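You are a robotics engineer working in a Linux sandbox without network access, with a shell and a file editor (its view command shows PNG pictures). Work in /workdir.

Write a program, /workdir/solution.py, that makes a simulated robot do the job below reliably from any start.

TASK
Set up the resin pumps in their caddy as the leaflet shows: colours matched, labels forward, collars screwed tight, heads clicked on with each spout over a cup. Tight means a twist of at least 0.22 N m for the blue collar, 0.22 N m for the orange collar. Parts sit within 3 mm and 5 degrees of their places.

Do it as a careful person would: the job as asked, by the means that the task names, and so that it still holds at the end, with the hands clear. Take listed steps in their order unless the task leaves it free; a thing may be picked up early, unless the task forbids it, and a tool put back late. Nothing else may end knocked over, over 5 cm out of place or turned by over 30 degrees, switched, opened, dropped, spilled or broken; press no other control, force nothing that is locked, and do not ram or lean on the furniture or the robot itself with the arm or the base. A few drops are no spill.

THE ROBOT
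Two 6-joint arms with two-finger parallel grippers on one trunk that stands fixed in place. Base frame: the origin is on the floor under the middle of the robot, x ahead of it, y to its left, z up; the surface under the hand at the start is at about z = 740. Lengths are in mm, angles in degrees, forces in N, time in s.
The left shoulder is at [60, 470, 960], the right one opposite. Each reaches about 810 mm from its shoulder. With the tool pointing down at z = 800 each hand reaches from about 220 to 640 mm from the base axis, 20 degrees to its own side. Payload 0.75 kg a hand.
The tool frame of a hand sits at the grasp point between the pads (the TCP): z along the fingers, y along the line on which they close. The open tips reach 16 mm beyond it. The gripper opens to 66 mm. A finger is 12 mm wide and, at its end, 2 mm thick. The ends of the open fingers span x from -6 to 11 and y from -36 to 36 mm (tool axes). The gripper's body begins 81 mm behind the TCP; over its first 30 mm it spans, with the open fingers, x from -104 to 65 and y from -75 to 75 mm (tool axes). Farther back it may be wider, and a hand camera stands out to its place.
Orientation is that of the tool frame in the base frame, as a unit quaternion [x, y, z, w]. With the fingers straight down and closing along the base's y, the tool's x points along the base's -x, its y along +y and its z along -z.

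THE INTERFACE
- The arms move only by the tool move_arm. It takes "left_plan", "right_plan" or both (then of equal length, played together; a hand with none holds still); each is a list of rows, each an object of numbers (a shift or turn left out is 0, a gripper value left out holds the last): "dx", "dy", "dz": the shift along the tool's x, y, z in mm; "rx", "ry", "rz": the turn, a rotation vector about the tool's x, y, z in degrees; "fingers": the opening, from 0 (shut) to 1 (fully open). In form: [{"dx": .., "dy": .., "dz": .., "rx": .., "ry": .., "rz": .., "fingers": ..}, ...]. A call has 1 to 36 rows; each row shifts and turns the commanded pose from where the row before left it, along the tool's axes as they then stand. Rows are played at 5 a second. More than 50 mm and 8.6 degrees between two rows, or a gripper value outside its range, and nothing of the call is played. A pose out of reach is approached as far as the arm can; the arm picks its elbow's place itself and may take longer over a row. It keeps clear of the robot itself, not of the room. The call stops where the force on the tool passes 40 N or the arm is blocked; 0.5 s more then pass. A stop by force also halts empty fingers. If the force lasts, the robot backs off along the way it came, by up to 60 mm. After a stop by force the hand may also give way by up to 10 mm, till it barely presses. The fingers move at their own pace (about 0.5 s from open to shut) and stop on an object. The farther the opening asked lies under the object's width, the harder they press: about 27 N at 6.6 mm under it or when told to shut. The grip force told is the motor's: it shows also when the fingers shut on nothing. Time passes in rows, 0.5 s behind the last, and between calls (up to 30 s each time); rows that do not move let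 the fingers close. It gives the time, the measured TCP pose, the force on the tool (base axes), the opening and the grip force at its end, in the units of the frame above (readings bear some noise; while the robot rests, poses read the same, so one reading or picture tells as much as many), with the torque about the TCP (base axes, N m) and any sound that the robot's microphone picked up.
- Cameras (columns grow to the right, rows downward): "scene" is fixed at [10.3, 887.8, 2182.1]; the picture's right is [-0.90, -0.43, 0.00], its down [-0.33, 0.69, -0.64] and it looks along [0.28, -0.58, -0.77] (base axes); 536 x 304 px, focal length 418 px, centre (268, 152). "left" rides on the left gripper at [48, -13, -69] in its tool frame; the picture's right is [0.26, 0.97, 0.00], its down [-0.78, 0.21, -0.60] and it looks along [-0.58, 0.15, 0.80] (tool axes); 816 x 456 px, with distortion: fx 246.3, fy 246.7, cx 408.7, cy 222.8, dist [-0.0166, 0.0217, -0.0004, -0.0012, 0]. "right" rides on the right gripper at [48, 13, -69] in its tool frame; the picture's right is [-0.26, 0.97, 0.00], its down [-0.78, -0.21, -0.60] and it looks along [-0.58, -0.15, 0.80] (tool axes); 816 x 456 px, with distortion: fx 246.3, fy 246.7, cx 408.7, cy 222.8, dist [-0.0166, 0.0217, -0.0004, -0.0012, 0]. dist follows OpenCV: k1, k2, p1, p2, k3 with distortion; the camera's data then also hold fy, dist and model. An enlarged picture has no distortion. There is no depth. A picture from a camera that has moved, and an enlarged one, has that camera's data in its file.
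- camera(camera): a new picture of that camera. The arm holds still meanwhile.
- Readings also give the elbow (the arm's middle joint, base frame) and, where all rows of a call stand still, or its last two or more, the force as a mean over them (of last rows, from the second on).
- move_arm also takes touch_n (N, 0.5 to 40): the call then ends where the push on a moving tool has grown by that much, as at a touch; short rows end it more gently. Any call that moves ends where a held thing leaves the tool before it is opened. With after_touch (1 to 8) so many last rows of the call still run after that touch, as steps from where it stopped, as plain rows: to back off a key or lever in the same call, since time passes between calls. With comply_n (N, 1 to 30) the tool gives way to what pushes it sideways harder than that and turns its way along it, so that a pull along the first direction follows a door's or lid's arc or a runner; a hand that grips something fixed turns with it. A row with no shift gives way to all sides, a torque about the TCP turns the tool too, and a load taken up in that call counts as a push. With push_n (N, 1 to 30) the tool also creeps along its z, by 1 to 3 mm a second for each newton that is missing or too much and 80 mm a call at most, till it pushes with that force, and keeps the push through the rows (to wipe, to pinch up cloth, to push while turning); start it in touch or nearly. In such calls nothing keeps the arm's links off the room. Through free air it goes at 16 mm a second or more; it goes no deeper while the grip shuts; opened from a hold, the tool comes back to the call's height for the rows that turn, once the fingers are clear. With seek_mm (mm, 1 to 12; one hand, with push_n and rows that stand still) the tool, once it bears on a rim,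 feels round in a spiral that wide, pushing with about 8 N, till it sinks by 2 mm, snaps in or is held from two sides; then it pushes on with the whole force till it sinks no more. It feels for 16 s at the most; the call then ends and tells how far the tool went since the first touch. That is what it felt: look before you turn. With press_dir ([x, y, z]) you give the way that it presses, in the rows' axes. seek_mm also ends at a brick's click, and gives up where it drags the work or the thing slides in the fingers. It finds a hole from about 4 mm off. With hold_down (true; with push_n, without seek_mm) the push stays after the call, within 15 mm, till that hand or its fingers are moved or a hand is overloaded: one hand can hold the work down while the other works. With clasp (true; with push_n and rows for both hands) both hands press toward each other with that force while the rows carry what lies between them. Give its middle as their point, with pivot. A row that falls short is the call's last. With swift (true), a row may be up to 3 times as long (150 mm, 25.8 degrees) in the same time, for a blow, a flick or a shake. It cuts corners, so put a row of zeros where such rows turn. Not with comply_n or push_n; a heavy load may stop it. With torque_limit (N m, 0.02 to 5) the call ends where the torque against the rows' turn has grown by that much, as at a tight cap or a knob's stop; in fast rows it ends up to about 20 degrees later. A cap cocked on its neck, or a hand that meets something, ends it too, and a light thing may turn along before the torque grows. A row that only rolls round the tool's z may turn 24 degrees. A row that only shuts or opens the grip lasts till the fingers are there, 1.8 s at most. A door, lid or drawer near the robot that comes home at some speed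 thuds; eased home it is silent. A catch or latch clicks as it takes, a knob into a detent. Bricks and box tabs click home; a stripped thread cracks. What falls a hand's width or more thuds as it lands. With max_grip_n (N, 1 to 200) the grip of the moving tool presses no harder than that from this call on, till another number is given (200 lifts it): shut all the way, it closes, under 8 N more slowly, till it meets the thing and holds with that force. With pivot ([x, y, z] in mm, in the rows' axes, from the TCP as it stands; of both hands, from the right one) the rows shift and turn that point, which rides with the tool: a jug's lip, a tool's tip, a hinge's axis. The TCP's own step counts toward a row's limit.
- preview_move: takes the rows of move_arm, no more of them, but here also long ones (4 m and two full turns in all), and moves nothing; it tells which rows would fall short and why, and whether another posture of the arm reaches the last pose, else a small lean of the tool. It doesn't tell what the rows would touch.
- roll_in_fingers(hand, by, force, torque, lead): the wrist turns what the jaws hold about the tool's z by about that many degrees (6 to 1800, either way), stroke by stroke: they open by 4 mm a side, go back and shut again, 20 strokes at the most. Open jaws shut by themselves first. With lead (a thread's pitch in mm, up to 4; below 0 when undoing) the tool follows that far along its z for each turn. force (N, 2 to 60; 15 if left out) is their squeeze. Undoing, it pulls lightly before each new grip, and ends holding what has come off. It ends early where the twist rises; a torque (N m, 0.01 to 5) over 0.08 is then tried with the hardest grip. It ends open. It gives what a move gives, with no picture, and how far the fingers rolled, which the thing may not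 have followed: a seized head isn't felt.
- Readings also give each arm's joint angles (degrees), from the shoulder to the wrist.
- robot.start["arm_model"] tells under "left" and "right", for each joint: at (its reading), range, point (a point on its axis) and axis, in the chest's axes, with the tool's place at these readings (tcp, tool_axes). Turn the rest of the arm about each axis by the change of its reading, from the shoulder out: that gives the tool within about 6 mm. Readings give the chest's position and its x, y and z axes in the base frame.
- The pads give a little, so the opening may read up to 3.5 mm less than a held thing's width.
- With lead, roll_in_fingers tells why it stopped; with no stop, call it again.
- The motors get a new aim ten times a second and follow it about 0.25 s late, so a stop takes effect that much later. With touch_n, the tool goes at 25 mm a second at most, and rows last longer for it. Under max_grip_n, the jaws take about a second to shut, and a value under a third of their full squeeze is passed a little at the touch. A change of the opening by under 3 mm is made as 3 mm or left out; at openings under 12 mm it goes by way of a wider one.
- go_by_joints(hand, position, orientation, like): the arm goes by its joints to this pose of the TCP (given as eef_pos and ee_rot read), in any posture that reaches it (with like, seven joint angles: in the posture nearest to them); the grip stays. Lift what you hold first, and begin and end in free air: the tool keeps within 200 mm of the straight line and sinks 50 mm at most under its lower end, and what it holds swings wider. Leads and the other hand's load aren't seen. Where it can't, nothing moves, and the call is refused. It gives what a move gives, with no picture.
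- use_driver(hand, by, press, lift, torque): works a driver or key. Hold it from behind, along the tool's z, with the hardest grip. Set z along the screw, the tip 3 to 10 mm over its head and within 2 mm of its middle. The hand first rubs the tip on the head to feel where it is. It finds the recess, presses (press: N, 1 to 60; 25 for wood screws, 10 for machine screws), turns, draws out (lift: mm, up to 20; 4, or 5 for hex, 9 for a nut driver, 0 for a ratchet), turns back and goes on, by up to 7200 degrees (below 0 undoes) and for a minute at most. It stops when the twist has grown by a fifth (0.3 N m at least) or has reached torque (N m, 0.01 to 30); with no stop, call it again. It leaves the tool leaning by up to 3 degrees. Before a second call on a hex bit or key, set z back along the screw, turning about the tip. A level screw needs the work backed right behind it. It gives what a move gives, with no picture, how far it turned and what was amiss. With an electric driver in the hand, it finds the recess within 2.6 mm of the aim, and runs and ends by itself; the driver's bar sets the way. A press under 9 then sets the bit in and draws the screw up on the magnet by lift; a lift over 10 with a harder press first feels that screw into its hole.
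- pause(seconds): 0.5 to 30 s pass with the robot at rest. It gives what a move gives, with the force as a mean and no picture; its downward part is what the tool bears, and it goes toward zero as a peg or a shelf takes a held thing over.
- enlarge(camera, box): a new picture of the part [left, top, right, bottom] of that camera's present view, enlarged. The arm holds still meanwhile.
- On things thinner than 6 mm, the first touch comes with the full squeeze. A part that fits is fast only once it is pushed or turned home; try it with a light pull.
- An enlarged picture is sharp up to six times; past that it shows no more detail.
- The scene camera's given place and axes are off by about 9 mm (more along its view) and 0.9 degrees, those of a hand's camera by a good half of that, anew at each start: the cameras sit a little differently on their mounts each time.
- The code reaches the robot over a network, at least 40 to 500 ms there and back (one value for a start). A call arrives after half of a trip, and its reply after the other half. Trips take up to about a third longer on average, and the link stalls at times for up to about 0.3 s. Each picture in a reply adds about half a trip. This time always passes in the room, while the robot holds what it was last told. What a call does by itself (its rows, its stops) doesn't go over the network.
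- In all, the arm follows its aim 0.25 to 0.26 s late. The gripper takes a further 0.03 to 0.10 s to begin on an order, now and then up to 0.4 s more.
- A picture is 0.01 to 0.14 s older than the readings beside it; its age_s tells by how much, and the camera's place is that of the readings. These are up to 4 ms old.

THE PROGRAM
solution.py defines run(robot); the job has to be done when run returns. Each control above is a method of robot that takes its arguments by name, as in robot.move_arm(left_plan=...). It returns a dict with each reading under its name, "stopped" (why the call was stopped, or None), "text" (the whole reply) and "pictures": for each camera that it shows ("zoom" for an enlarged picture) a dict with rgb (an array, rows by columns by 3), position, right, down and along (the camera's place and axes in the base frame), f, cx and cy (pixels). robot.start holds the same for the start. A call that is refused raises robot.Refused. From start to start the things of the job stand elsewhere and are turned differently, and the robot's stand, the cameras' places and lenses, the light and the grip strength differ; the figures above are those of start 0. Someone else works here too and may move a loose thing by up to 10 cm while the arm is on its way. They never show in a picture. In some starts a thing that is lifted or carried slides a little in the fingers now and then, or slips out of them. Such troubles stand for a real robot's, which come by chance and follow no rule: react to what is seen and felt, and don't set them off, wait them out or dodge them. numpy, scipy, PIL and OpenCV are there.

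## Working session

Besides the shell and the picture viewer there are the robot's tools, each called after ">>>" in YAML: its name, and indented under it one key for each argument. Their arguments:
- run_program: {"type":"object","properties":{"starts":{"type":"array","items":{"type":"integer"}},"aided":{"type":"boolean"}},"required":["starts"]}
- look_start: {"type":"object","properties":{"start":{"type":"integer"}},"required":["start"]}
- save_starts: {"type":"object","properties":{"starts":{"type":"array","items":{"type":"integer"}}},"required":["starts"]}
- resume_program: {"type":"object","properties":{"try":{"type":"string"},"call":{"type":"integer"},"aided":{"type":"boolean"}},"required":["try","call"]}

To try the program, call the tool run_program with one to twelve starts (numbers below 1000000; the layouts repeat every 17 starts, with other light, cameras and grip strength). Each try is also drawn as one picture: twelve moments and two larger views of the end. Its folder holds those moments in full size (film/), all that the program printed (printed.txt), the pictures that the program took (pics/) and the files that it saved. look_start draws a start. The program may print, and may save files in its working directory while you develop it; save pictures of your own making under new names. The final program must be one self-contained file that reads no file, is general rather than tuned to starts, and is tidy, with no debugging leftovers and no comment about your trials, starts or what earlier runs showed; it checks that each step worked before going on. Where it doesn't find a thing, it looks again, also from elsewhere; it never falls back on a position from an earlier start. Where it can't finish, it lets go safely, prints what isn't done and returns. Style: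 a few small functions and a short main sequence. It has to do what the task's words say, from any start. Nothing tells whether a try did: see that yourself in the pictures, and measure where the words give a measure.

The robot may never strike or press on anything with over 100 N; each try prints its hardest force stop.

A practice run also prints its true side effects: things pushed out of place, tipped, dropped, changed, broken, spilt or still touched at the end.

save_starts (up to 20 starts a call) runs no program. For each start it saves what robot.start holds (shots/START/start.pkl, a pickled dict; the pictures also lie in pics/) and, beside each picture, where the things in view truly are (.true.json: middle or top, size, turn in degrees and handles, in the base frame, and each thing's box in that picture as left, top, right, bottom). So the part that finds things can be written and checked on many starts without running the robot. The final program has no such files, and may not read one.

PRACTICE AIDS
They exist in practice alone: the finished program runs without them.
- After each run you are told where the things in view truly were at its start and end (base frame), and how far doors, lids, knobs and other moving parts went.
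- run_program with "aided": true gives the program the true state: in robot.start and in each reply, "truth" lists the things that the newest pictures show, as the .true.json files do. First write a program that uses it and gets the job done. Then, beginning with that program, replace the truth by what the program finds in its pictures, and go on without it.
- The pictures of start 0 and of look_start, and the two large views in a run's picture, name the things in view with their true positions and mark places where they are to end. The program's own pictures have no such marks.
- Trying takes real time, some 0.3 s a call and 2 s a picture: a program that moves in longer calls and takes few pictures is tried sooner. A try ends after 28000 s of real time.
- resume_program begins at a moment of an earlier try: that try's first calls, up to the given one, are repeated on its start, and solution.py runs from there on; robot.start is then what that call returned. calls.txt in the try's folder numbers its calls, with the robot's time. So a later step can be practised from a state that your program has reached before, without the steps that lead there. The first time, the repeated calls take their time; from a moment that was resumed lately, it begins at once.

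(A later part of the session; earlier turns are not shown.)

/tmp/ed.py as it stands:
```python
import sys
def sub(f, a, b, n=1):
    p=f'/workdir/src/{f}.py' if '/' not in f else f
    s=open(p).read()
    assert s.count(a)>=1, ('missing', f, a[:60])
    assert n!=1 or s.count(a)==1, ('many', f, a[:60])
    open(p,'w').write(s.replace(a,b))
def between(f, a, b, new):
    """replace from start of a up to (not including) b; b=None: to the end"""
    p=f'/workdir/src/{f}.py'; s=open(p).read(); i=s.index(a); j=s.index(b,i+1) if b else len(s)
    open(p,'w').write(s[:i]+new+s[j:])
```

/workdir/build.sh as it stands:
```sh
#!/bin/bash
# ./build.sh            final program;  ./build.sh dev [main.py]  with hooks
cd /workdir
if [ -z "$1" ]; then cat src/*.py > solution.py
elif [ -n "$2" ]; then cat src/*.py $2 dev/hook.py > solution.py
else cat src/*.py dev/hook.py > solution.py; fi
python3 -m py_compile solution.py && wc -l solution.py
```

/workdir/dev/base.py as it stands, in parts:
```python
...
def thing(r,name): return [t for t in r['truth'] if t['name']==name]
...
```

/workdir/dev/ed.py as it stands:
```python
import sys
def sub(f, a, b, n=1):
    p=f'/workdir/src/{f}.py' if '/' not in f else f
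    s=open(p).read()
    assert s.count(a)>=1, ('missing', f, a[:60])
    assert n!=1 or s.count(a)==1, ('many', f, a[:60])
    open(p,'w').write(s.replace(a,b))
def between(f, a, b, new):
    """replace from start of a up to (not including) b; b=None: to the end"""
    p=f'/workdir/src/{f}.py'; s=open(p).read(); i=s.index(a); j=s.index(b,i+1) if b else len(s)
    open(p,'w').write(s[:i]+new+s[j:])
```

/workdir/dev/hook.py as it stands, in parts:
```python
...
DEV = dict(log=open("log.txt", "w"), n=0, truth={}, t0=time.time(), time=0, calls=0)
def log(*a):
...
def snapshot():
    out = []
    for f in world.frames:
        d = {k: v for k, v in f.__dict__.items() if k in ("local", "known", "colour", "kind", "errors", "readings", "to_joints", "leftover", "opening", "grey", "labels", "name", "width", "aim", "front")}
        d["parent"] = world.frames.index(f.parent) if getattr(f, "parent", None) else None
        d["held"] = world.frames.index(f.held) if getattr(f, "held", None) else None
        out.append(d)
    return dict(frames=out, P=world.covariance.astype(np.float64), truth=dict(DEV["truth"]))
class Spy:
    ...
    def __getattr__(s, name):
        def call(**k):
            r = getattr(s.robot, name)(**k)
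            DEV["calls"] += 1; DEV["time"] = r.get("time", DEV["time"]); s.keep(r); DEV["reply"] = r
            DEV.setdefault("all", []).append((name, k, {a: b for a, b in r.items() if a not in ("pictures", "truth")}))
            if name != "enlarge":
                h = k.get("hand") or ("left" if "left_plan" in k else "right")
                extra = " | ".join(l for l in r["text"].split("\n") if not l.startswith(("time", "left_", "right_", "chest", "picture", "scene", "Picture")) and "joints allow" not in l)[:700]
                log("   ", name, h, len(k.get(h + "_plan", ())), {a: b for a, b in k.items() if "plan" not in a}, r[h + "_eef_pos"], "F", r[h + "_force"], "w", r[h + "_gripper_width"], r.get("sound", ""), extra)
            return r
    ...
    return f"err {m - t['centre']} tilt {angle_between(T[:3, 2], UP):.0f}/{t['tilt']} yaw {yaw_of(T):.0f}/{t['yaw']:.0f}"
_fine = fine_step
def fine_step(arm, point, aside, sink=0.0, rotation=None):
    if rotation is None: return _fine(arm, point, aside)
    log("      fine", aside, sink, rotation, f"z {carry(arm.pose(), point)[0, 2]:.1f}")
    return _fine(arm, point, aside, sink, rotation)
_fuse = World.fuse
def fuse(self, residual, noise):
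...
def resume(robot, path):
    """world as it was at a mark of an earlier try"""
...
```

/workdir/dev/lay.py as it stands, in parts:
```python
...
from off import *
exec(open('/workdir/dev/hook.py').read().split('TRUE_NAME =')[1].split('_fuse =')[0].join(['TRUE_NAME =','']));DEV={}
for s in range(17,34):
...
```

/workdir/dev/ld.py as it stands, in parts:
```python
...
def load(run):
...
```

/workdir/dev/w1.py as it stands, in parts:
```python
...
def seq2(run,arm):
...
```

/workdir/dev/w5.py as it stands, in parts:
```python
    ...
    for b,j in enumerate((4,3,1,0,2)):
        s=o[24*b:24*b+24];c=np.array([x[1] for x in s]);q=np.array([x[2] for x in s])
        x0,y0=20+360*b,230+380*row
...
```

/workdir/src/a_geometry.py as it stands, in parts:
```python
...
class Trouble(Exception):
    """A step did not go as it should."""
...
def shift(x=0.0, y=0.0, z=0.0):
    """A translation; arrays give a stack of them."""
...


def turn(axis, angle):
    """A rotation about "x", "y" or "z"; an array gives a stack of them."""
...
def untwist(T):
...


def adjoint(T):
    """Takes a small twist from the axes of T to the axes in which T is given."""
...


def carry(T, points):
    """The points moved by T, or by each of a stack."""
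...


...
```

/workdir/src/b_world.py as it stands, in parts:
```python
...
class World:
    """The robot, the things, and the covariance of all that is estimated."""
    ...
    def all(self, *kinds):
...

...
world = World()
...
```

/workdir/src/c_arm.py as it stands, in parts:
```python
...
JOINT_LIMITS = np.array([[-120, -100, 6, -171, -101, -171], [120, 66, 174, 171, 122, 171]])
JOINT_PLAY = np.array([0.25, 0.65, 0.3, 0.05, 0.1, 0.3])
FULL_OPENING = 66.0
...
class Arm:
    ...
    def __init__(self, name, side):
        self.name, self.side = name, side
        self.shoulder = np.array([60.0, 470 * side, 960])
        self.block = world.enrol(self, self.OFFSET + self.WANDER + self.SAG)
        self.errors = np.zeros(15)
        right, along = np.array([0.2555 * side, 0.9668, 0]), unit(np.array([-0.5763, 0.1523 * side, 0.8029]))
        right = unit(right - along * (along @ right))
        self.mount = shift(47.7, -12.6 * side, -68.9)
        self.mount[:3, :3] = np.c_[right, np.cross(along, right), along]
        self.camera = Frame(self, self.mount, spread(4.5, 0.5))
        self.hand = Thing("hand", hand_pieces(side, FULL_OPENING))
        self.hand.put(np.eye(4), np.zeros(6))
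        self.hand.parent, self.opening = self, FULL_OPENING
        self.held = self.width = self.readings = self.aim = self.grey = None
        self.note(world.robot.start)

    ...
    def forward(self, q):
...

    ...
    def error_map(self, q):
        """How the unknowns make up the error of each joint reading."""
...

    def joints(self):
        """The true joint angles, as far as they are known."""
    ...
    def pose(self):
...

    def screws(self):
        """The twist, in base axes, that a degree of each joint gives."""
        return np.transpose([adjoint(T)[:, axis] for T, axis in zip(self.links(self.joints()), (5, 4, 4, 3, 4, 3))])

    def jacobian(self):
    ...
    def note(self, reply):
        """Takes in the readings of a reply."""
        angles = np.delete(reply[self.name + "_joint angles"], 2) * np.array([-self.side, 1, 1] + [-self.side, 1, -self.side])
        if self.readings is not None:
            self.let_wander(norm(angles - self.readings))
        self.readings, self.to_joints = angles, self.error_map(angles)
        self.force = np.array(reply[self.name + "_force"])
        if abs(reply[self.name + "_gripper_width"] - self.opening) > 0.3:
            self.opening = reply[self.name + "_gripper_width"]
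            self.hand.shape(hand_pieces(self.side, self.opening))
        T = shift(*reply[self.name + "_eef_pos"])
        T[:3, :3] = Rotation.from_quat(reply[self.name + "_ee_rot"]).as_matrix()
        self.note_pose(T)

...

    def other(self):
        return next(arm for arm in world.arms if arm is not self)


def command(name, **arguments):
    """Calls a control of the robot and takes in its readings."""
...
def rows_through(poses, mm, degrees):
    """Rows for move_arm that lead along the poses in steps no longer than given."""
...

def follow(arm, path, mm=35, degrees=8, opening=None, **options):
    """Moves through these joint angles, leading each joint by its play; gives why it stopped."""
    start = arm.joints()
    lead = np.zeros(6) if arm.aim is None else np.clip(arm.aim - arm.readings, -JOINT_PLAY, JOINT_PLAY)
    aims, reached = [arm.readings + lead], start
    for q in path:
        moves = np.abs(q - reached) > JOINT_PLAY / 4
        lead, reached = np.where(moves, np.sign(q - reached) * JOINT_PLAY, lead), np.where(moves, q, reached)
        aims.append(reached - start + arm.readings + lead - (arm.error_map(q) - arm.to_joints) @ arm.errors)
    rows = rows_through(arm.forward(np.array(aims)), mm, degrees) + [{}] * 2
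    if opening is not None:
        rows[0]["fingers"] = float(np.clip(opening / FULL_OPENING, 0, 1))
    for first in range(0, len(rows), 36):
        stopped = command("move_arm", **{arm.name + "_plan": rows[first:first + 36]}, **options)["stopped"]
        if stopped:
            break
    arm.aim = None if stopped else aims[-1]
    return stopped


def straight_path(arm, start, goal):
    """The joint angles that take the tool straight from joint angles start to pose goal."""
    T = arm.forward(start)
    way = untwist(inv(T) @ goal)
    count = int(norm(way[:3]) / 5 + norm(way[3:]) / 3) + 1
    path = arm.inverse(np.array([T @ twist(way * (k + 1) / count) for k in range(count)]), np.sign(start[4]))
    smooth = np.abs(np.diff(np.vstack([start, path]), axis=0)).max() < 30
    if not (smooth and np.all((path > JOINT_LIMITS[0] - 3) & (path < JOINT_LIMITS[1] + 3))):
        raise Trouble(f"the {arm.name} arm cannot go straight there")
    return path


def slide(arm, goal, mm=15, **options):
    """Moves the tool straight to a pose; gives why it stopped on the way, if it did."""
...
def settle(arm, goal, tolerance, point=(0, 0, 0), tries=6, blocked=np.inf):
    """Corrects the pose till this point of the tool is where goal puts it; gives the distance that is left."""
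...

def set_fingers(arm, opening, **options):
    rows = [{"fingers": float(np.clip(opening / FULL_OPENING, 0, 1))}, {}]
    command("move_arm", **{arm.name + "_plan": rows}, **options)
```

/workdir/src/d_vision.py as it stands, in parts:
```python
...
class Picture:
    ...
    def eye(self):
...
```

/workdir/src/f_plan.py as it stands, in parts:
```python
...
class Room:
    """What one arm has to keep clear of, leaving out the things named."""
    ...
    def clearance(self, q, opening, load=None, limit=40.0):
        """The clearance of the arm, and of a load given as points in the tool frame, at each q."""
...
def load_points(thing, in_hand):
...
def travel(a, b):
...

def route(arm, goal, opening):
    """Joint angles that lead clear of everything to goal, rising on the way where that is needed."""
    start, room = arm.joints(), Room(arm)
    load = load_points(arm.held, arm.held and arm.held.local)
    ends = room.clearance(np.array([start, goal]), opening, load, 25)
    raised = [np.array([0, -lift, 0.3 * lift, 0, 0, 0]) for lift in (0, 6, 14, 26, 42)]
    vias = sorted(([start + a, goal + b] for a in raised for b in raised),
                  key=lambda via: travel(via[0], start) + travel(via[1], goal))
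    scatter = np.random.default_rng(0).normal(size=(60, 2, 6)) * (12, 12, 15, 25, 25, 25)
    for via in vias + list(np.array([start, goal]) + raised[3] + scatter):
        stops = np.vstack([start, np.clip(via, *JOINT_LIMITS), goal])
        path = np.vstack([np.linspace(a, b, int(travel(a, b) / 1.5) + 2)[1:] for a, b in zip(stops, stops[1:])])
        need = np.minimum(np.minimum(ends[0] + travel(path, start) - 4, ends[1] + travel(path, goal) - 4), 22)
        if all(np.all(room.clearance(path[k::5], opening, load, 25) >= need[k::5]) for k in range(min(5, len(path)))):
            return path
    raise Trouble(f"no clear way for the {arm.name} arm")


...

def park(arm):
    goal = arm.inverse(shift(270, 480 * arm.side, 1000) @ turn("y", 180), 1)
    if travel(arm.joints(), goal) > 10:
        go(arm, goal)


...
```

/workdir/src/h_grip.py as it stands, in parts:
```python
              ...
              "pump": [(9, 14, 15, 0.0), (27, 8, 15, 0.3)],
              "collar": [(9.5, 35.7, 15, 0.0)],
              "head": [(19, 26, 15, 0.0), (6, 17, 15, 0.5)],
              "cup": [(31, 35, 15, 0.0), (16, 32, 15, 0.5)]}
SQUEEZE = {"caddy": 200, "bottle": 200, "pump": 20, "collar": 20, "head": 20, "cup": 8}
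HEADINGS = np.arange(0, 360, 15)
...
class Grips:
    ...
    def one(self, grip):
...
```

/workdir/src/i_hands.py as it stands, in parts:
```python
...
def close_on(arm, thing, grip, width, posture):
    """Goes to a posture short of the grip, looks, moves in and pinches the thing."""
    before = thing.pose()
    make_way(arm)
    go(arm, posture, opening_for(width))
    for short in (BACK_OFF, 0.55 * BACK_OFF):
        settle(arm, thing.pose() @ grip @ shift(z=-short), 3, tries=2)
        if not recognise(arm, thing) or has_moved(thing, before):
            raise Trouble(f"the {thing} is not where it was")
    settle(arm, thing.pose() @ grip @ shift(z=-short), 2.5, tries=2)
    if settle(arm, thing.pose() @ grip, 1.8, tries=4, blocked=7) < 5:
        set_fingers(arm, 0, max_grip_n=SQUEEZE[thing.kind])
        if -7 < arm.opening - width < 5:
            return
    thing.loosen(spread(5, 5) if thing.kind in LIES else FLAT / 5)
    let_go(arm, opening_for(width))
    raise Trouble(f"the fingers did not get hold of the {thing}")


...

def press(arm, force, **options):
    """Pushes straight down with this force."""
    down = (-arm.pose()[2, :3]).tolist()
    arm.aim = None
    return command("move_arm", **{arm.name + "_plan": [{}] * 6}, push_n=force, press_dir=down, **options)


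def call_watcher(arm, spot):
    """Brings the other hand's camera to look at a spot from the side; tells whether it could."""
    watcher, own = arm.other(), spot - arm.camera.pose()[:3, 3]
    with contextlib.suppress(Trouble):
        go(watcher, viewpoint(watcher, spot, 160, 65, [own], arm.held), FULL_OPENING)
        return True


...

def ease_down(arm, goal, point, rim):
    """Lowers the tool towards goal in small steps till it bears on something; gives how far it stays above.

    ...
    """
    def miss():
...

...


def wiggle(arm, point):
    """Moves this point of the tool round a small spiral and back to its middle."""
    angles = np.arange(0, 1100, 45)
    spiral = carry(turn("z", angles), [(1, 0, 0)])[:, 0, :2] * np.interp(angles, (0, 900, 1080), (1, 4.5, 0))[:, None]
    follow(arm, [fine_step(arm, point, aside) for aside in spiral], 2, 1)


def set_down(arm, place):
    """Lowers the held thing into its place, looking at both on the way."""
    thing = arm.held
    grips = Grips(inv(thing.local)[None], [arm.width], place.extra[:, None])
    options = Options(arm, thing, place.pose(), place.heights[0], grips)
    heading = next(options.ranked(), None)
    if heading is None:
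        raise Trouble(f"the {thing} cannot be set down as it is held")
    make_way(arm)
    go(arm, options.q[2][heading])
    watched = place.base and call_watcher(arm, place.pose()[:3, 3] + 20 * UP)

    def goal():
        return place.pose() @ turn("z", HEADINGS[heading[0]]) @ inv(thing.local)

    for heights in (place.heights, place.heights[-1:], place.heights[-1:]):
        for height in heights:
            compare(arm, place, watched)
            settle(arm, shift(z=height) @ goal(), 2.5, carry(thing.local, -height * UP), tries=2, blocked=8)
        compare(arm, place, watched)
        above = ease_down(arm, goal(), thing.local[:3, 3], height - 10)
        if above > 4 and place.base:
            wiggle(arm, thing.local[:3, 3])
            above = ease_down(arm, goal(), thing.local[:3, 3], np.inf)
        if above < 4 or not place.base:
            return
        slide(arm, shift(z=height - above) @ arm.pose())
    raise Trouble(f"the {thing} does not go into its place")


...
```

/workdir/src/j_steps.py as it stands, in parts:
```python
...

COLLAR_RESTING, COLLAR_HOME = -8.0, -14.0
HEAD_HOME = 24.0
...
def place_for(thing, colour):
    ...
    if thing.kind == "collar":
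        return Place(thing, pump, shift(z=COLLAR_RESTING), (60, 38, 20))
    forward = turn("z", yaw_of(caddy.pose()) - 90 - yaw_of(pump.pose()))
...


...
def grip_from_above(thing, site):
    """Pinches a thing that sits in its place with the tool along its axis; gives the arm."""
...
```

>>> run_program:
  starts: [11]
  aided: true

```text
start 11: the program ran to its end; ended at 299 s after 244 calls; force stops 0; side effects: none; picture: runs/019_start11/film.png
truly, at the start (base frame, mm): pump caddy middle [570.0, -106.0, 760.0], turned -90.0 degrees; square resin bottle middle [579.0, 102.0, 812.0], turned -85.0 degrees; blue pump middle [595.0, -378.0, 830.0], turned -85.0 degrees; dosing cup middle [474.0, 111.0, 769.0], turned -56.0 degrees; square hardener bottle middle [495.0, 236.0, 812.0], turned 156.0 degrees; orange pump middle [588.0, -298.0, 830.0], turned -85.0 degrees; dosing cup middle [415.0, 212.0, 769.0], turned -12.0 degrees; blue collar middle [402.0, -257.0, 754.0], turned -13.0 degrees; blue pump head middle [369.0, -458.0, 752.0], turned -138.0 degrees; orange collar middle [602.0, -443.0, 755.0], turned 12.0 degrees; orange pump head middle [515.0, -400.0, 769.0], turned -64.0 degrees; bottle board middle [507.0, 137.0, 744.0], turned -94.0 degrees; pump board middle [517.0, -344.0, 806.0], turned -85.0 degrees; leaflet middle [762.0, -18.0, 873.0], turned -89.0 degrees
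truly, at the end (base frame, mm): pump caddy middle [570.0, -106.0, 760.0], turned -90.0 degrees; square resin bottle middle [579.0, 102.0, 812.0], turned -85.0 degrees; blue pump middle [595.0, -378.0, 830.0], turned -85.0 degrees; dosing cup middle [474.0, 111.0, 769.0], turned -56.0 degrees; square hardener bottle middle [495.0, 236.0, 812.0], turned 156.0 degrees; orange pump middle [588.0, -298.0, 830.0], turned -85.0 degrees; dosing cup middle [415.0, 212.0, 769.0], turned -12.0 degrees; blue collar middle [402.0, -257.0, 754.0], turned -13.0 degrees; blue pump head middle [369.0, -458.0, 752.0], turned -138.0 degrees; orange pump head middle [515.0, -400.0, 769.0], turned -64.0 degrees; pump board middle [517.0, -344.0, 806.0], turned -85.0 degrees; bottle board middle [507.0, 137.0, 744.0], turned -94.0 degrees
```

```bash
cd /workdir/dev && python3 w5.py 019_start11
```

```text
[-59.80 +40.00 +56.90  -3.10 +39.90  +5.40]
[ +56.00  +16.00  +97.10   +1.60  +68.50 +146.20]
```

View /workdir/v/a.png

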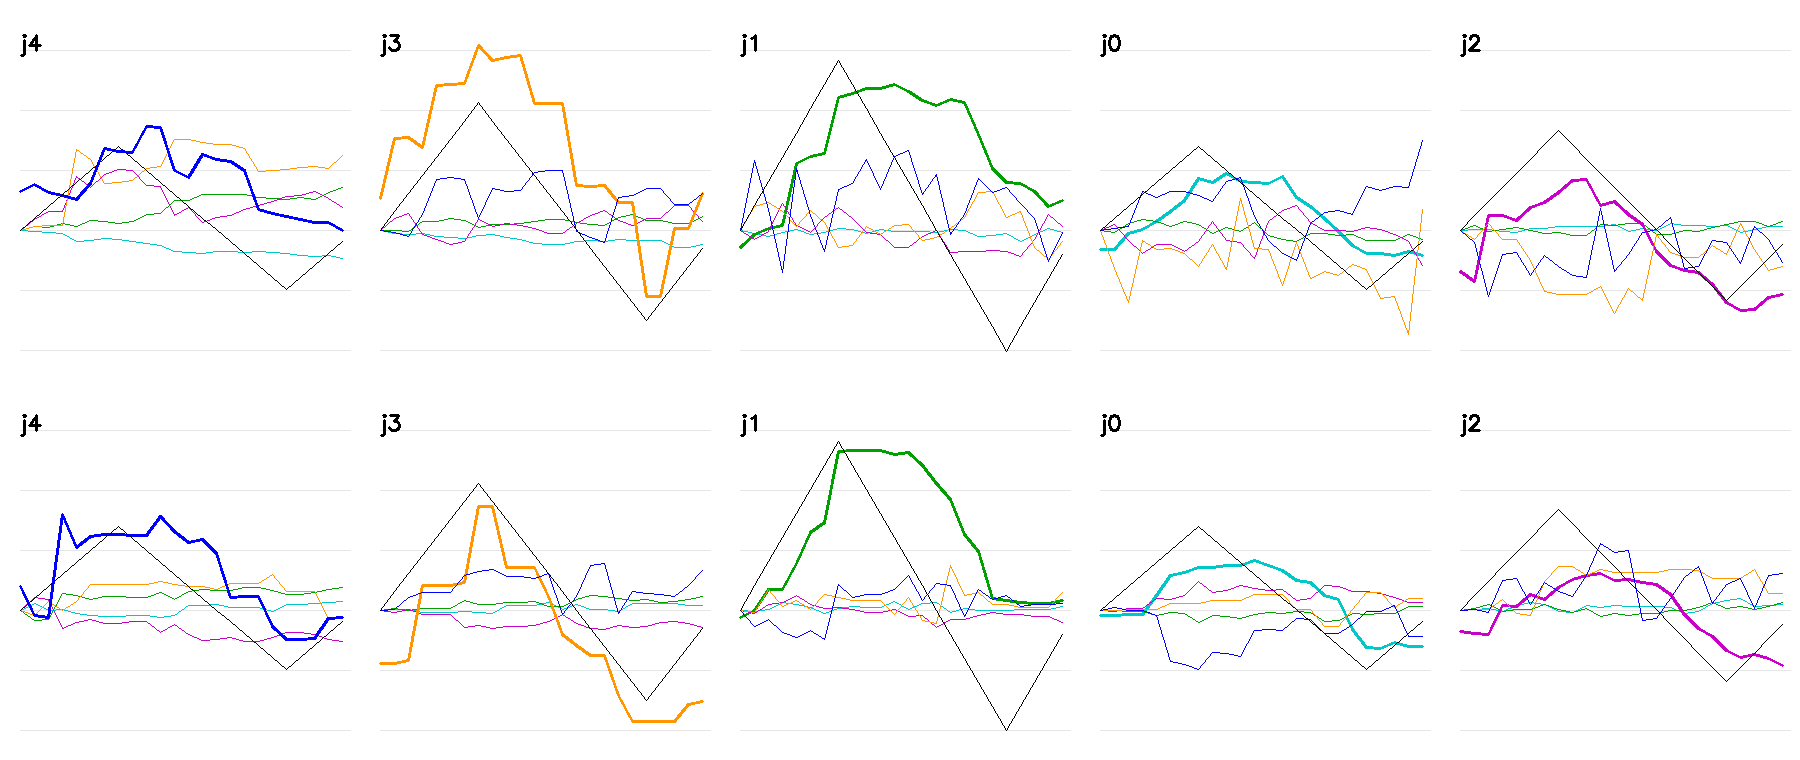

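```bash
cd /workdir/dev && sed -i 's/q=np.array(\[x\[2\] for x in s\])/q=np.array([x[int(sys.argv[2])] for x in s])/' w5.py && python3 w5.py 019_start11 3; cat > w6.py <<'E'
from w1 import *
for arm in world.arms:
    o=seq2('019_start11',arm)[-120:]
    d=np.array([untwist(inv(arm.forward(x[3]))@arm.forward(x[2])) for x in o]);print('pose vs FK(joints): mean',d.mean(0),'sd',d.std(0))
    d=np.array([x[3]-x[1] for x in o]);print(' joints-cmd sd',d.std(0));d=np.array([x[2]-x[1] for x in o]);print(' ik(pose)-cmd sd',d.std(0))
import json
calls,st=pickle.load(open('/workdir/runs/017_start11/calls.pkl','rb'))
D=[];E_=[];last={}
fs=sorted(glob.glob('/workdir/runs/017_start11/p[0-9]*.pkl'))
for f in fs[:150]:
    d=pickle.load(open(f,'rb'));fr=[x for x in d['frames'] if x.get('name')==d['arm']][0];arm=[a for a in world.arms if a.name==d['arm']][0]
    r=[c[2] for c in calls[:d['call']] if 'left_eef_pos' in c[2]][-1]
    T=shift(*r[arm.name+'_eef_pos']);T[:3,:3]=Rotation.from_quat(r[arm.name+'_ee_rot']).as_matrix()
    D.append(untwist(fr['leftover']));E_.append(untwist(inv(T)@arm.forward(fr['readings'])@fr['leftover']))
for n,x in(('camera vs FK',D),('camera vs pose',E_)): x=np.array(x);print(n,x.mean(0),x.std(0),np.median(abs(x),0))
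E
python3 w6.py
```

```text
[-59.80 +40.00 +56.90  -3.10 +39.90  +5.40]
[ +56.00  +16.00  +97.10   +1.60  +68.50 +146.20]
pose vs FK(joints): mean [-0.02 +0.10 +0.10 +0.01 -0.04 -0.06] sd [+0.37 +0.33 +0.29 +0.06 +0.07 +0.06]
 joints-cmd sd [+0.15 +0.39 +0.14 +0.27 +0.24 +0.19]
 ik(pose)-cmd sd [+0.16 +0.39 +0.16 +0.29 +0.25 +0.23]
pose vs FK(joints): mean [-0.12 +0.01 +0.13 +0.01 -0.05 +0.06] sd [+0.23 +0.26 +0.31 +0.06 +0.07 +0.07]
 joints-cmd sd [+0.12 +0.28 +0.15 +0.13 +0.16 +0.07]
 ik(pose)-cmd sd [+0.12 +0.28 +0.16 +0.14 +0.18 +0.08]
camera vs FK [-0.22 +0.11 -0.25 +0.02 -0.10 -0.02] [+0.53 +0.52 +0.37 +0.07 +0.09 +0.08] [+0.47 +0.45 +0.32 +0.05 +0.10 +0.05]
camera vs pose [-0.13 +0.10 -0.28 +0.02 -0.05 -0.02] [+0.41 +0.51 +0.28 +0.07 +0.09 +0.06] [+0.37 +0.42 +0.27 +0.06 +0.08 +0.04]
```

View /workdir/v/a.png

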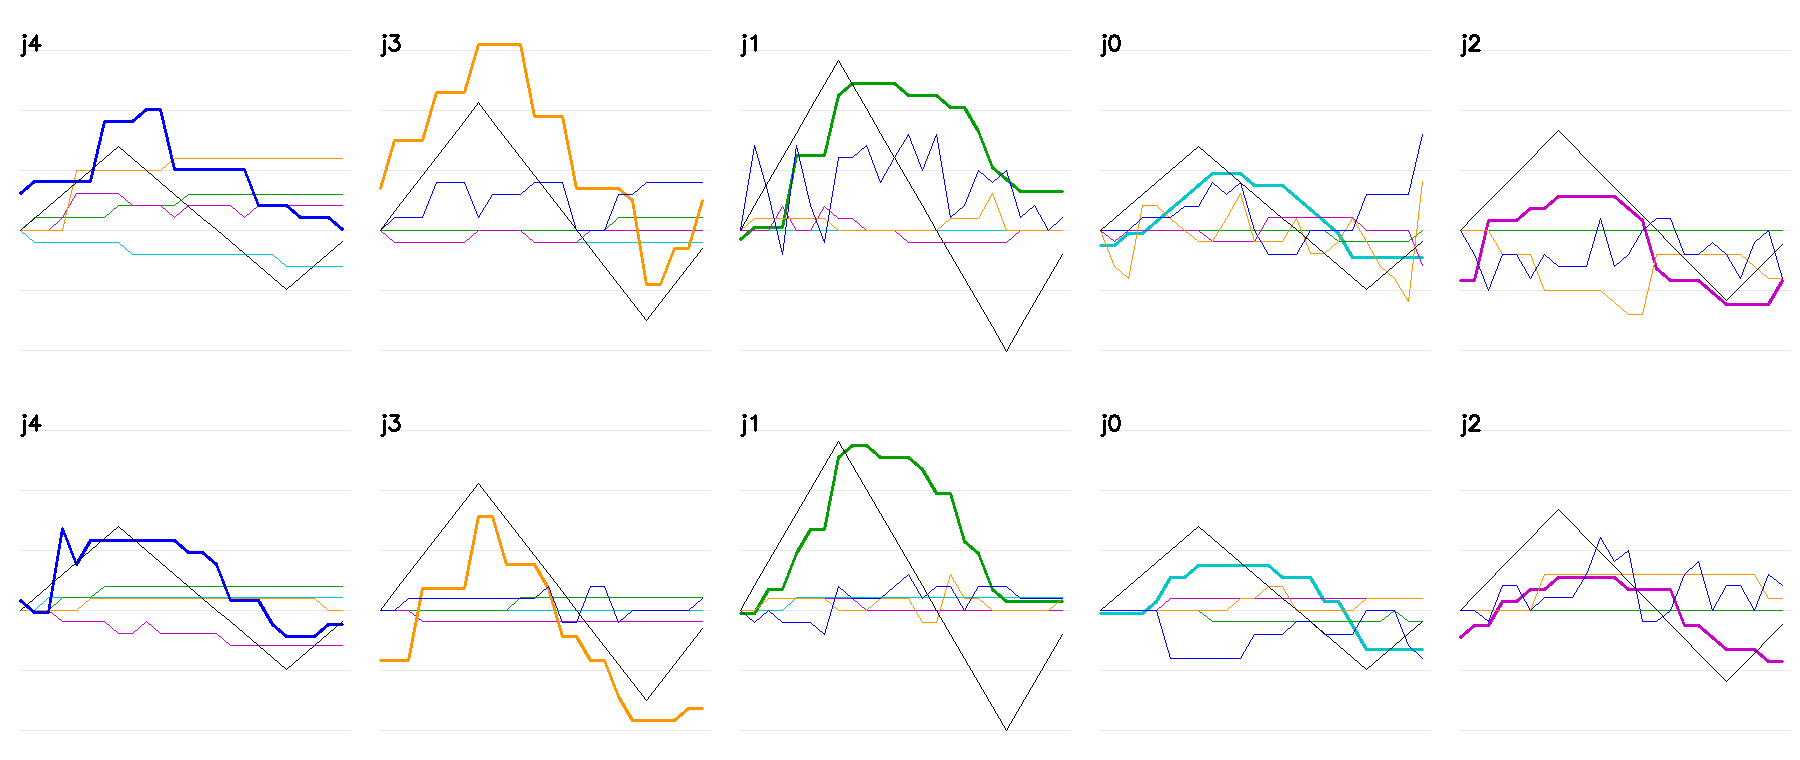

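```bash
cd /workdir/dev && python3 - <<'E'
from ed import *
sub('c_arm','JOINT_PLAY = np.array([0.25, 0.65, 0.3, 0.05, 0.1, 0.3])','''JOINT_PLAY = np.array([0.25, 0.55, 0.28, 0.08, 0.1, 0.3])
JOINT_STIFFNESS = np.radians([43, 265, 227, 78, 37, 10.4])''')
sub('c_arm','''        self.held = self.width = self.readings = self.aim = self.grey = None
''','''        self.held = self.width = self.readings = self.grey = None
        self.play, self.lead = JOINT_PLAY, np.zeros(6)
''')
sub('c_arm','''        self.force = np.array(reply[self.name + "_force"])
''','''        self.force, self.torque = np.array(reply[self.name + "_force"]), np.array(reply[self.name + "_ft_torque"])
''')
sub('c_arm','''    def screws(self):
        """The twist, in base axes, that a degree of each joint gives."""
        return np.transpose([adjoint(T)[:, axis] for T, axis in zip(self.links(self.joints()), (5, 4, 4, 3, 4, 3))])
''','''    def screws(self, at=(0, 0, 0)):
        """How a degree of each joint shifts this point and turns the tool, in base axes."""
        links = shift(*np.negative(at)) @ self.links(self.joints())
        return np.transpose([adjoint(T)[:, axis] for T, axis in zip(links, (5, 4, 4, 3, 4, 3))])
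''')
sub('c_arm','''    def other(self):''','''    def learn_play(self, lead, moved, short):
        """After a move: how far the aim now leads each joint, and how much lead a joint needs to turn back."""
        turned = (lead * self.lead < -self.play ** 2 / 2) & (norm(moved) < 15)
        self.play = self.play + 0.15 * turned * np.clip(short * np.sign(lead), -0.4, 0.4)
        self.play = np.clip(self.play, 0.6 * JOINT_PLAY, 1.6 * JOINT_PLAY)
        self.lead = np.clip(np.where(np.abs(moved) > 0.15, 2 * lead, lead + short), -self.play, self.play)

    def other(self):''')
between('c_arm','def follow(','def straight_path','''def play(arm, aims, mm, degrees, opening=None, **options):
    """Takes the arm's aim through these joint angles, counted from the first; gives the last reply."""
    rows = rows_through(arm.forward(np.array(aims)), mm, degrees) + [{}] * 2
    if opening is not None:
        rows[0]["fingers"] = float(np.clip(opening / FULL_OPENING, 0, 1))
    for first in range(0, len(rows), 36):
        reply = command("move_arm", **{arm.name + "_plan": rows[first:first + 36]}, **options)
        if reply["stopped"]:
            arm.lead = np.zeros(6)
            break
    return reply


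def follow(arm, path, mm=35, degrees=8, **options):
    """Moves through these joint angles, leading each joint by its play; gives why it stopped."""
    start, readings, lead = arm.joints(), arm.readings, arm.lead
    aims, reached = [readings + lead], start
    for q in path:
        moves = np.abs(q - reached) > arm.play / 4
        lead, reached = np.where(moves, np.sign(q - reached) * arm.play, lead), np.where(moves, q, reached)
        aims.append(reached - start + readings + lead - (arm.error_map(q) - arm.to_joints) @ arm.errors)
    stopped = play(arm, aims, mm, degrees, **options)["stopped"]
    if not stopped:
        arm.learn_play(lead, arm.readings - readings, aims[-1] - lead - arm.readings)
    return stopped


def strain_by(arm, change):
    """Changes the aim of each joint by so much, so that a tool that is held up presses more or less."""
    return play(arm, [arm.readings, arm.readings + change], 5, 2)


''')
between('c_arm','def fine_step','def set_fingers','''def fine_step(arm, point, move, rotation=(0, 0, 0), weights=(4, 4, 4), sinking=False):
    """Joint angles that move a point of the tool a little by the wrist alone, or by the sinking shoulder too.

    Waist and elbow stay as they are, since they start with a jerk.
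    """
    slopes, weights = arm.screws(carry(arm.pose(), point)[0]), np.r_[weights, 1, 1, 1]
    used, step = [1, 3, 4, 5] if sinking else [3, 4, 5], np.zeros(6)
    step[used] = np.linalg.lstsq(weights[:, None] * slopes[:, used], weights * np.r_[move, rotation], None)[0]
    step[1] = max(step[1], 0)
    return arm.joints() + step


def centre(arm, goal):
    """Brings the tool's axis through the origin of goal, by the wrist alone."""
    for _ in range(3):
        miss = goal[:3, 3] - arm.pose()[:3, 3]
        if norm(miss @ arm.pose()[:3, :2]) > 1.2:
            follow(arm, [fine_step(arm, (0, 0, 0), 0.8 * miss)])


def relax(arm):
    """Gives way to whatever the hand pushes against."""
    command("move_arm", **{arm.name + "_plan": [{}] * 6}, comply_n=1)
    arm.lead = np.zeros(6)


''')
between('f_plan','def route(','def park(','''def joint_path(stops):
    """Joint angles along straight lines through the stops; while the wrist is almost straight, only its bend changes."""
    corners, bend = [stops[0]], np.eye(6)[4]
    for a, b in zip(stops, stops[1:]):
        if a[4] * b[4] < 0 or min(abs(a[4]), abs(b[4])) < 10:
            before, after = np.maximum(np.abs([a[4], b[4]]) - 10, 1e-6)
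            middle = a + (b - a) * before / (before + after)
            corners += [middle + bend * (np.clip(end[4], -10, 10) - middle[4]) for end in (a, b)]
        corners.append(b)
    return np.vstack([np.linspace(a, b, int(travel(a, b) / 1.5) + 2)[1:] for a, b in zip(corners, corners[1:])])


def route(arm, goal, opening):
    """Joint angles that lead clear of everything to goal, rising on the way where that is needed."""
    start, room = arm.joints(), Room(arm)
    load = load_points(arm.held, arm.held and arm.held.local)
    ends = room.clearance(np.array([start, goal]), opening, load, 25)
    raised = [np.array([0, -lift, 0.3 * lift, 0, 0, 0]) for lift in (0, 6, 14, 26, 42)]
    vias = sorted(([start + a, goal + b] for a in raised for b in raised),
                  key=lambda via: travel(via[0], start) + travel(via[1], goal))
    scatter = np.random.default_rng(0).normal(size=(150, 2, 6)) * (14, 14, 18, 25, 25, 25)
    vias += list(np.array([start, goal]) + raised[2] + scatter)
    for margin, via in itertools.product((22, 10), vias):
        path = joint_path(np.vstack([start, np.clip(via, *JOINT_LIMITS), goal]))
        need = np.minimum(np.minimum(ends[0] + travel(path, start) - 4, ends[1] + travel(path, goal) - 4), margin)
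        if all(np.all(room.clearance(path[k::5], opening, load, 25) >= need[k::5]) for k in range(min(5, len(path)))):
            return path
    raise Trouble(f"no clear way for the {arm.name} arm")


def go(arm, goal, opening=None):
    """Moves to these joint angles; the fingers keep their grip, or take this opening on the way."""
    for _ in range(3):
        path = route(arm, goal, max(arm.opening, opening or 0))
        stopped = follow(arm, path, *((28, 6.5) if arm.held else (40, 8.2)), opening=opening)
        if stopped:
            raise Trouble(f"the {arm.name} arm was stopped: {stopped}")
        if travel(arm.joints(), goal) < 12:
            return
    raise Trouble(f"the {arm.name} arm did not get there")


''')
sub('h_grip','''"collar": [(9.5, 35.7, 15, 0.0)],''','''"collar": [(10, 35.7, 15, 0.0)],''')
sub('h_grip','(6, 17, 15, 0.5)]','(4, 17, 15, 0.5)]')
sub('h_grip','"pump": 20, "collar": 20, "head": 20,','"pump": 200, "collar": 200, "head": 200,')
sub('i_hands','''    if settle(arm, thing.pose() @ grip, 1.8, tries=4, blocked=7) < 5:
''','''    if settle(arm, thing.pose() @ grip, 2.2, tries=4, blocked=7) < 5:
        centre(arm, thing.pose() @ grip)
''')
between('i_hands','def press(','def call_watcher','''def press(arm, point, force):
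    """Pushes straight down at this point of the tool with about this force, and eases off again; gives the reply."""
    levers = np.degrees(arm.screws(carry(arm.pose(), point)[0])[2]) / 1000
    change = -force * levers / JOINT_STIFFNESS
    reply = strain_by(arm, change)
    if not reply["stopped"]:
        strain_by(arm, -change)
    return reply


''')
between('i_hands','def ease_down','def set_down','''def wiggle(arm, point):
    """Moves this point of the tool round a small spiral and back to its middle."""
    angles = np.arange(0, 1100, 45)
    spiral = carry(turn("z", angles), [(1, 0, 0)])[:, 0] * np.interp(angles, (0, 900, 1080), (1.5, 4.5, 0))[:, None]
    follow(arm, [fine_step(arm, point, aside, weights=(4, 4, 0.2)) for aside in spiral], 2, 1)


def ease_down(arm, goal, point, rim):
    """Lowers the tool towards goal in small steps till it bears on something; gives how far it stays above.

    Till it is past the rim, the wrist steers it; where it catches on something, it is wiggled once.
    """
    def miss():
        return (carry(goal, point) - carry(arm.pose(), point))[0]

    pressed, limit, waited = 0, 5, 0
    while miss()[2] < 1.5 and (pressed < limit or limit == 5 and miss()[2] < -3):
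        height, steering, sink = -miss()[2], 0.7 * (-miss()[2] > rim - 3 and pressed < 3), 0
        if pressed >= limit:
            wiggle(arm, point)
            limit = 7
        else:
            waited = waited + 1 if height < rim + 7 and steering * norm(miss()[:2]) > 1 and waited < 2 else 0
            sink, turning = 0 if waited else 3, untwist(goal @ inv(arm.pose()))[3:] * steering
            move = np.r_[miss()[:2] * steering, -sink]
            if follow(arm, [fine_step(arm, point, move, turning, (4, 4, 1 if sink else 0.2), sink > 0)]):
                raise Trouble(f"the {arm.name} hand was stopped")
        pressed = max(pressed + sink - (height + miss()[2]), 0)
    if pressed > 3:
        strain_by(arm, np.eye(6)[1] * (pressed - 1) / arm.screws(arm.pose()[:3, 3])[2, 1])
    return -miss()[2]


''')
sub('i_hands','''        above = ease_down(arm, goal(), thing.local[:3, 3], height - 10)
        if above > 4 and place.base:
            wiggle(arm, thing.local[:3, 3])
            above = ease_down(arm, goal(), thing.local[:3, 3], np.inf)
        if above < 4 or not place.base:
            return
        slide(arm, shift(z=height - above) @ arm.pose())
''','''        above = ease_down(arm, goal(), thing.local[:3, 3], height - 10)
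        if above < 4 or not place.base:
            return
        slide(arm, shift(z=height - above) @ arm.pose())
''')
sub('j_steps','COLLAR_RESTING, COLLAR_HOME = -8.0, -14.0','COLLAR_RESTING, COLLAR_HOME = -3.7, -9.7')
sub('j_steps','shift(z=COLLAR_RESTING), (60, 38, 20))','shift(z=COLLAR_RESTING), (54, 34, 16))')
H='/workdir/dev/hook.py'
s=open(H).read();i=s.index('_fine = fine_step');j=s.index('_fuse = World.fuse')
open(H,'w').write(s[:i]+'''_fine = fine_step
def fine_step(arm, point, move, *a, **k):
    if not k: log("      fine", np.array(move), f"z {carry(arm.pose(), point)[0, 2]:.1f}")
    return _fine(arm, point, move, *a, **k)
'''+s[j:])
sub(H,'"width", "aim", "front")','"width", "lead", "play")')
sub(H,'''r.get("sound", ""), extra)''','''f"Tz {world.arms[h == 'right'].pose()[:3, 2] @ r[h + '_ft_torque']:.2f} q6 {r[h + '_joint angles'][6]}" * (DEV.get("tz", 0)), extra)''')
sub(H,'''and "joints allow" not in l)''','''and "joints allow" not in l and "stops so far" not in l)''')
E
cat > mkres <<'E'
#!/bin/bash
# mkres RUN CALL main.py : dev build that resumes from the mark at that call
cd /workdir; python3 - "$@" <<'P'
import sys,base64,zlib
run,call,main=sys.argv[1:4]
b=base64.b64encode(zlib.compress(open(f'runs/{run}/s{int(call):03d}.pkl','rb').read())).decode()
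open('/tmp/res_main.py','w').write(f'\nimport base64, zlib\nSTATE = zlib.decompress(base64.b64decode("{b}"))\n'+open(main).read())
P
./build.sh dev /tmp/res_main.py
E
chmod +x mkres; cat > m_screw.py <<'E'

def run(robot):
    resume(robot, STATE); DEV["tz"] = 1
    collar = world.one("collar", "blue")
    arm = grip_from_above(collar, 0); spin = np.eye(6)[5]
    tz = lambda: -arm.pose()[:3, 2] @ arm.torque
    def spin_by(a, rate, **k): return follow(arm, arm.joints() + np.outer(np.linspace(0, a, int(abs(a) / 5) + 2)[1:], spin), 35, rate, **k)
    total = 0
    for stroke in range(4):
        set_fingers(arm, 56); spin_by(-140 - arm.readings[5], 8)
        goal = arm.pose(); goal[:3, 3] = carry(collar.pose(), (0, 0, 12 - total / 120))[0]
        settle(arm, goal, 2, tries=3); centre(arm, goal)
        set_fingers(arm, 0, max_grip_n=12)
        while arm.readings[5] < 130 and abs(tz()) < 0.2:
            spin_by(20, 4); total += 20
        log("TOTAL", total)
        if abs(tz()) >= 0.2: break
    set_fingers(arm, 0, max_grip_n=200)
    for k in range(30):
        strain_by(arm, spin * 1.0)
E
./mkres 017_start11 400 dev/m_screw.py
```

```text
2128 solution.py
```

>>> resume_program:
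  try: "017_start11"
  call: 400
  aided: true

```text
start 11: the program ran to its end; ended at 648 s after 3 calls; force stops 0; side effects: none; picture: runs/020_start11/film.png
truly, at the start (base frame, mm): pump caddy middle [570.0, -106.0, 760.0], turned -90.0 degrees; square resin bottle middle [579.0, 102.0, 812.0], turned -85.0 degrees; blue pump middle [595.0, -378.0, 830.0], turned -85.0 degrees; dosing cup middle [474.0, 111.0, 769.0], turned -56.0 degrees; square hardener bottle middle [495.0, 236.0, 812.0], turned 156.0 degrees; orange pump middle [588.0, -298.0, 830.0], turned -85.0 degrees; dosing cup middle [415.0, 212.0, 769.0], turned -12.0 degrees; blue collar middle [402.0, -257.0, 754.0], turned -13.0 degrees; blue pump head middle [369.0, -458.0, 752.0], turned -138.0 degrees; orange collar middle [602.0, -443.0, 755.0], turned 12.0 degrees; orange pump head middle [515.0, -400.0, 769.0], turned -64.0 degrees; bottle board middle [507.0, 137.0, 744.0], turned -94.0 degrees; pump board middle [517.0, -344.0, 806.0], turned -85.0 degrees; leaflet middle [762.0, -18.0, 873.0], turned -89.0 degrees
truly, at the end (base frame, mm): pump caddy middle [336.0, -93.0, 760.0], turned -177.0 degrees; square resin bottle middle [392.0, -117.0, 820.0], turned -177.0 degrees; blue pump middle [391.0, -118.0, 842.0], turned -23.0 degrees; dosing cup middle [474.0, 111.0, 769.0], turned -56.0 degrees; square hardener bottle middle [283.0, -123.0, 820.0], turned -177.0 degrees; orange pump middle [284.0, -122.0, 842.0], turned -176.0 degrees; dosing cup middle [415.0, 212.0, 769.0], turned -12.0 degrees; blue collar middle [392.0, -117.0, 889.0], turned -115.0 degrees; blue pump head middle [369.0, -458.0, 752.0], turned -138.0 degrees; orange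 collar middle [603.0, -446.0, 755.0], turned 14.0 degrees; orange pump head middle [515.0, -404.0, 769.0], turned -63.0 degrees; pump board middle [516.0, -348.0, 806.0], turned -84.0 degrees; bottle board middle [507.0, 137.0, 744.0], turned -94.0 degrees; leaflet middle [762.0, -18.0, 873.0], turned -89.0 degrees

  File "solution.py", line 2124, in run
    try: _run(Spy(robot))
         ~~~~^^^^^^^^^^^^
  File "solution.py", line 2015, in run
    arm = grip_from_above(collar, 0); spin = np.eye(6)[5]
  File "solution.py", line 1937, in grip_from_above
    close_on(options.arm, thing, *grips.one(grip), options.q[0][grip])
    ~~~~~~~~^^^^^^^^^^^^^^^^^^^^^^^^^^^^^^^^^^^^^^^^^^^^^^^^^^^^^^^^^^
  File "solution.py", line 1591, in close_on
    if not recognise(arm, thing) or has_moved(thing, before):
           ~~~~~~~~~^^^^^^^^^^^^
  File "solution.py", line 1246, in recognise
    picture = photograph(arm, thing.marks(100, 12))
  File "solution.py", line 2071, in photograph
    p = _photograph(arm, points); DEV["n"] += 1; p.n = DEV["n"]
  File "solution.py", line 685, in photograph
    view = world.robot.start["pictures"][arm.name]
           ~~~~~~~~~~~~~~~~~~~~~~~~~~~~~^^^^^^^^^^
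KeyError: 'right'
```

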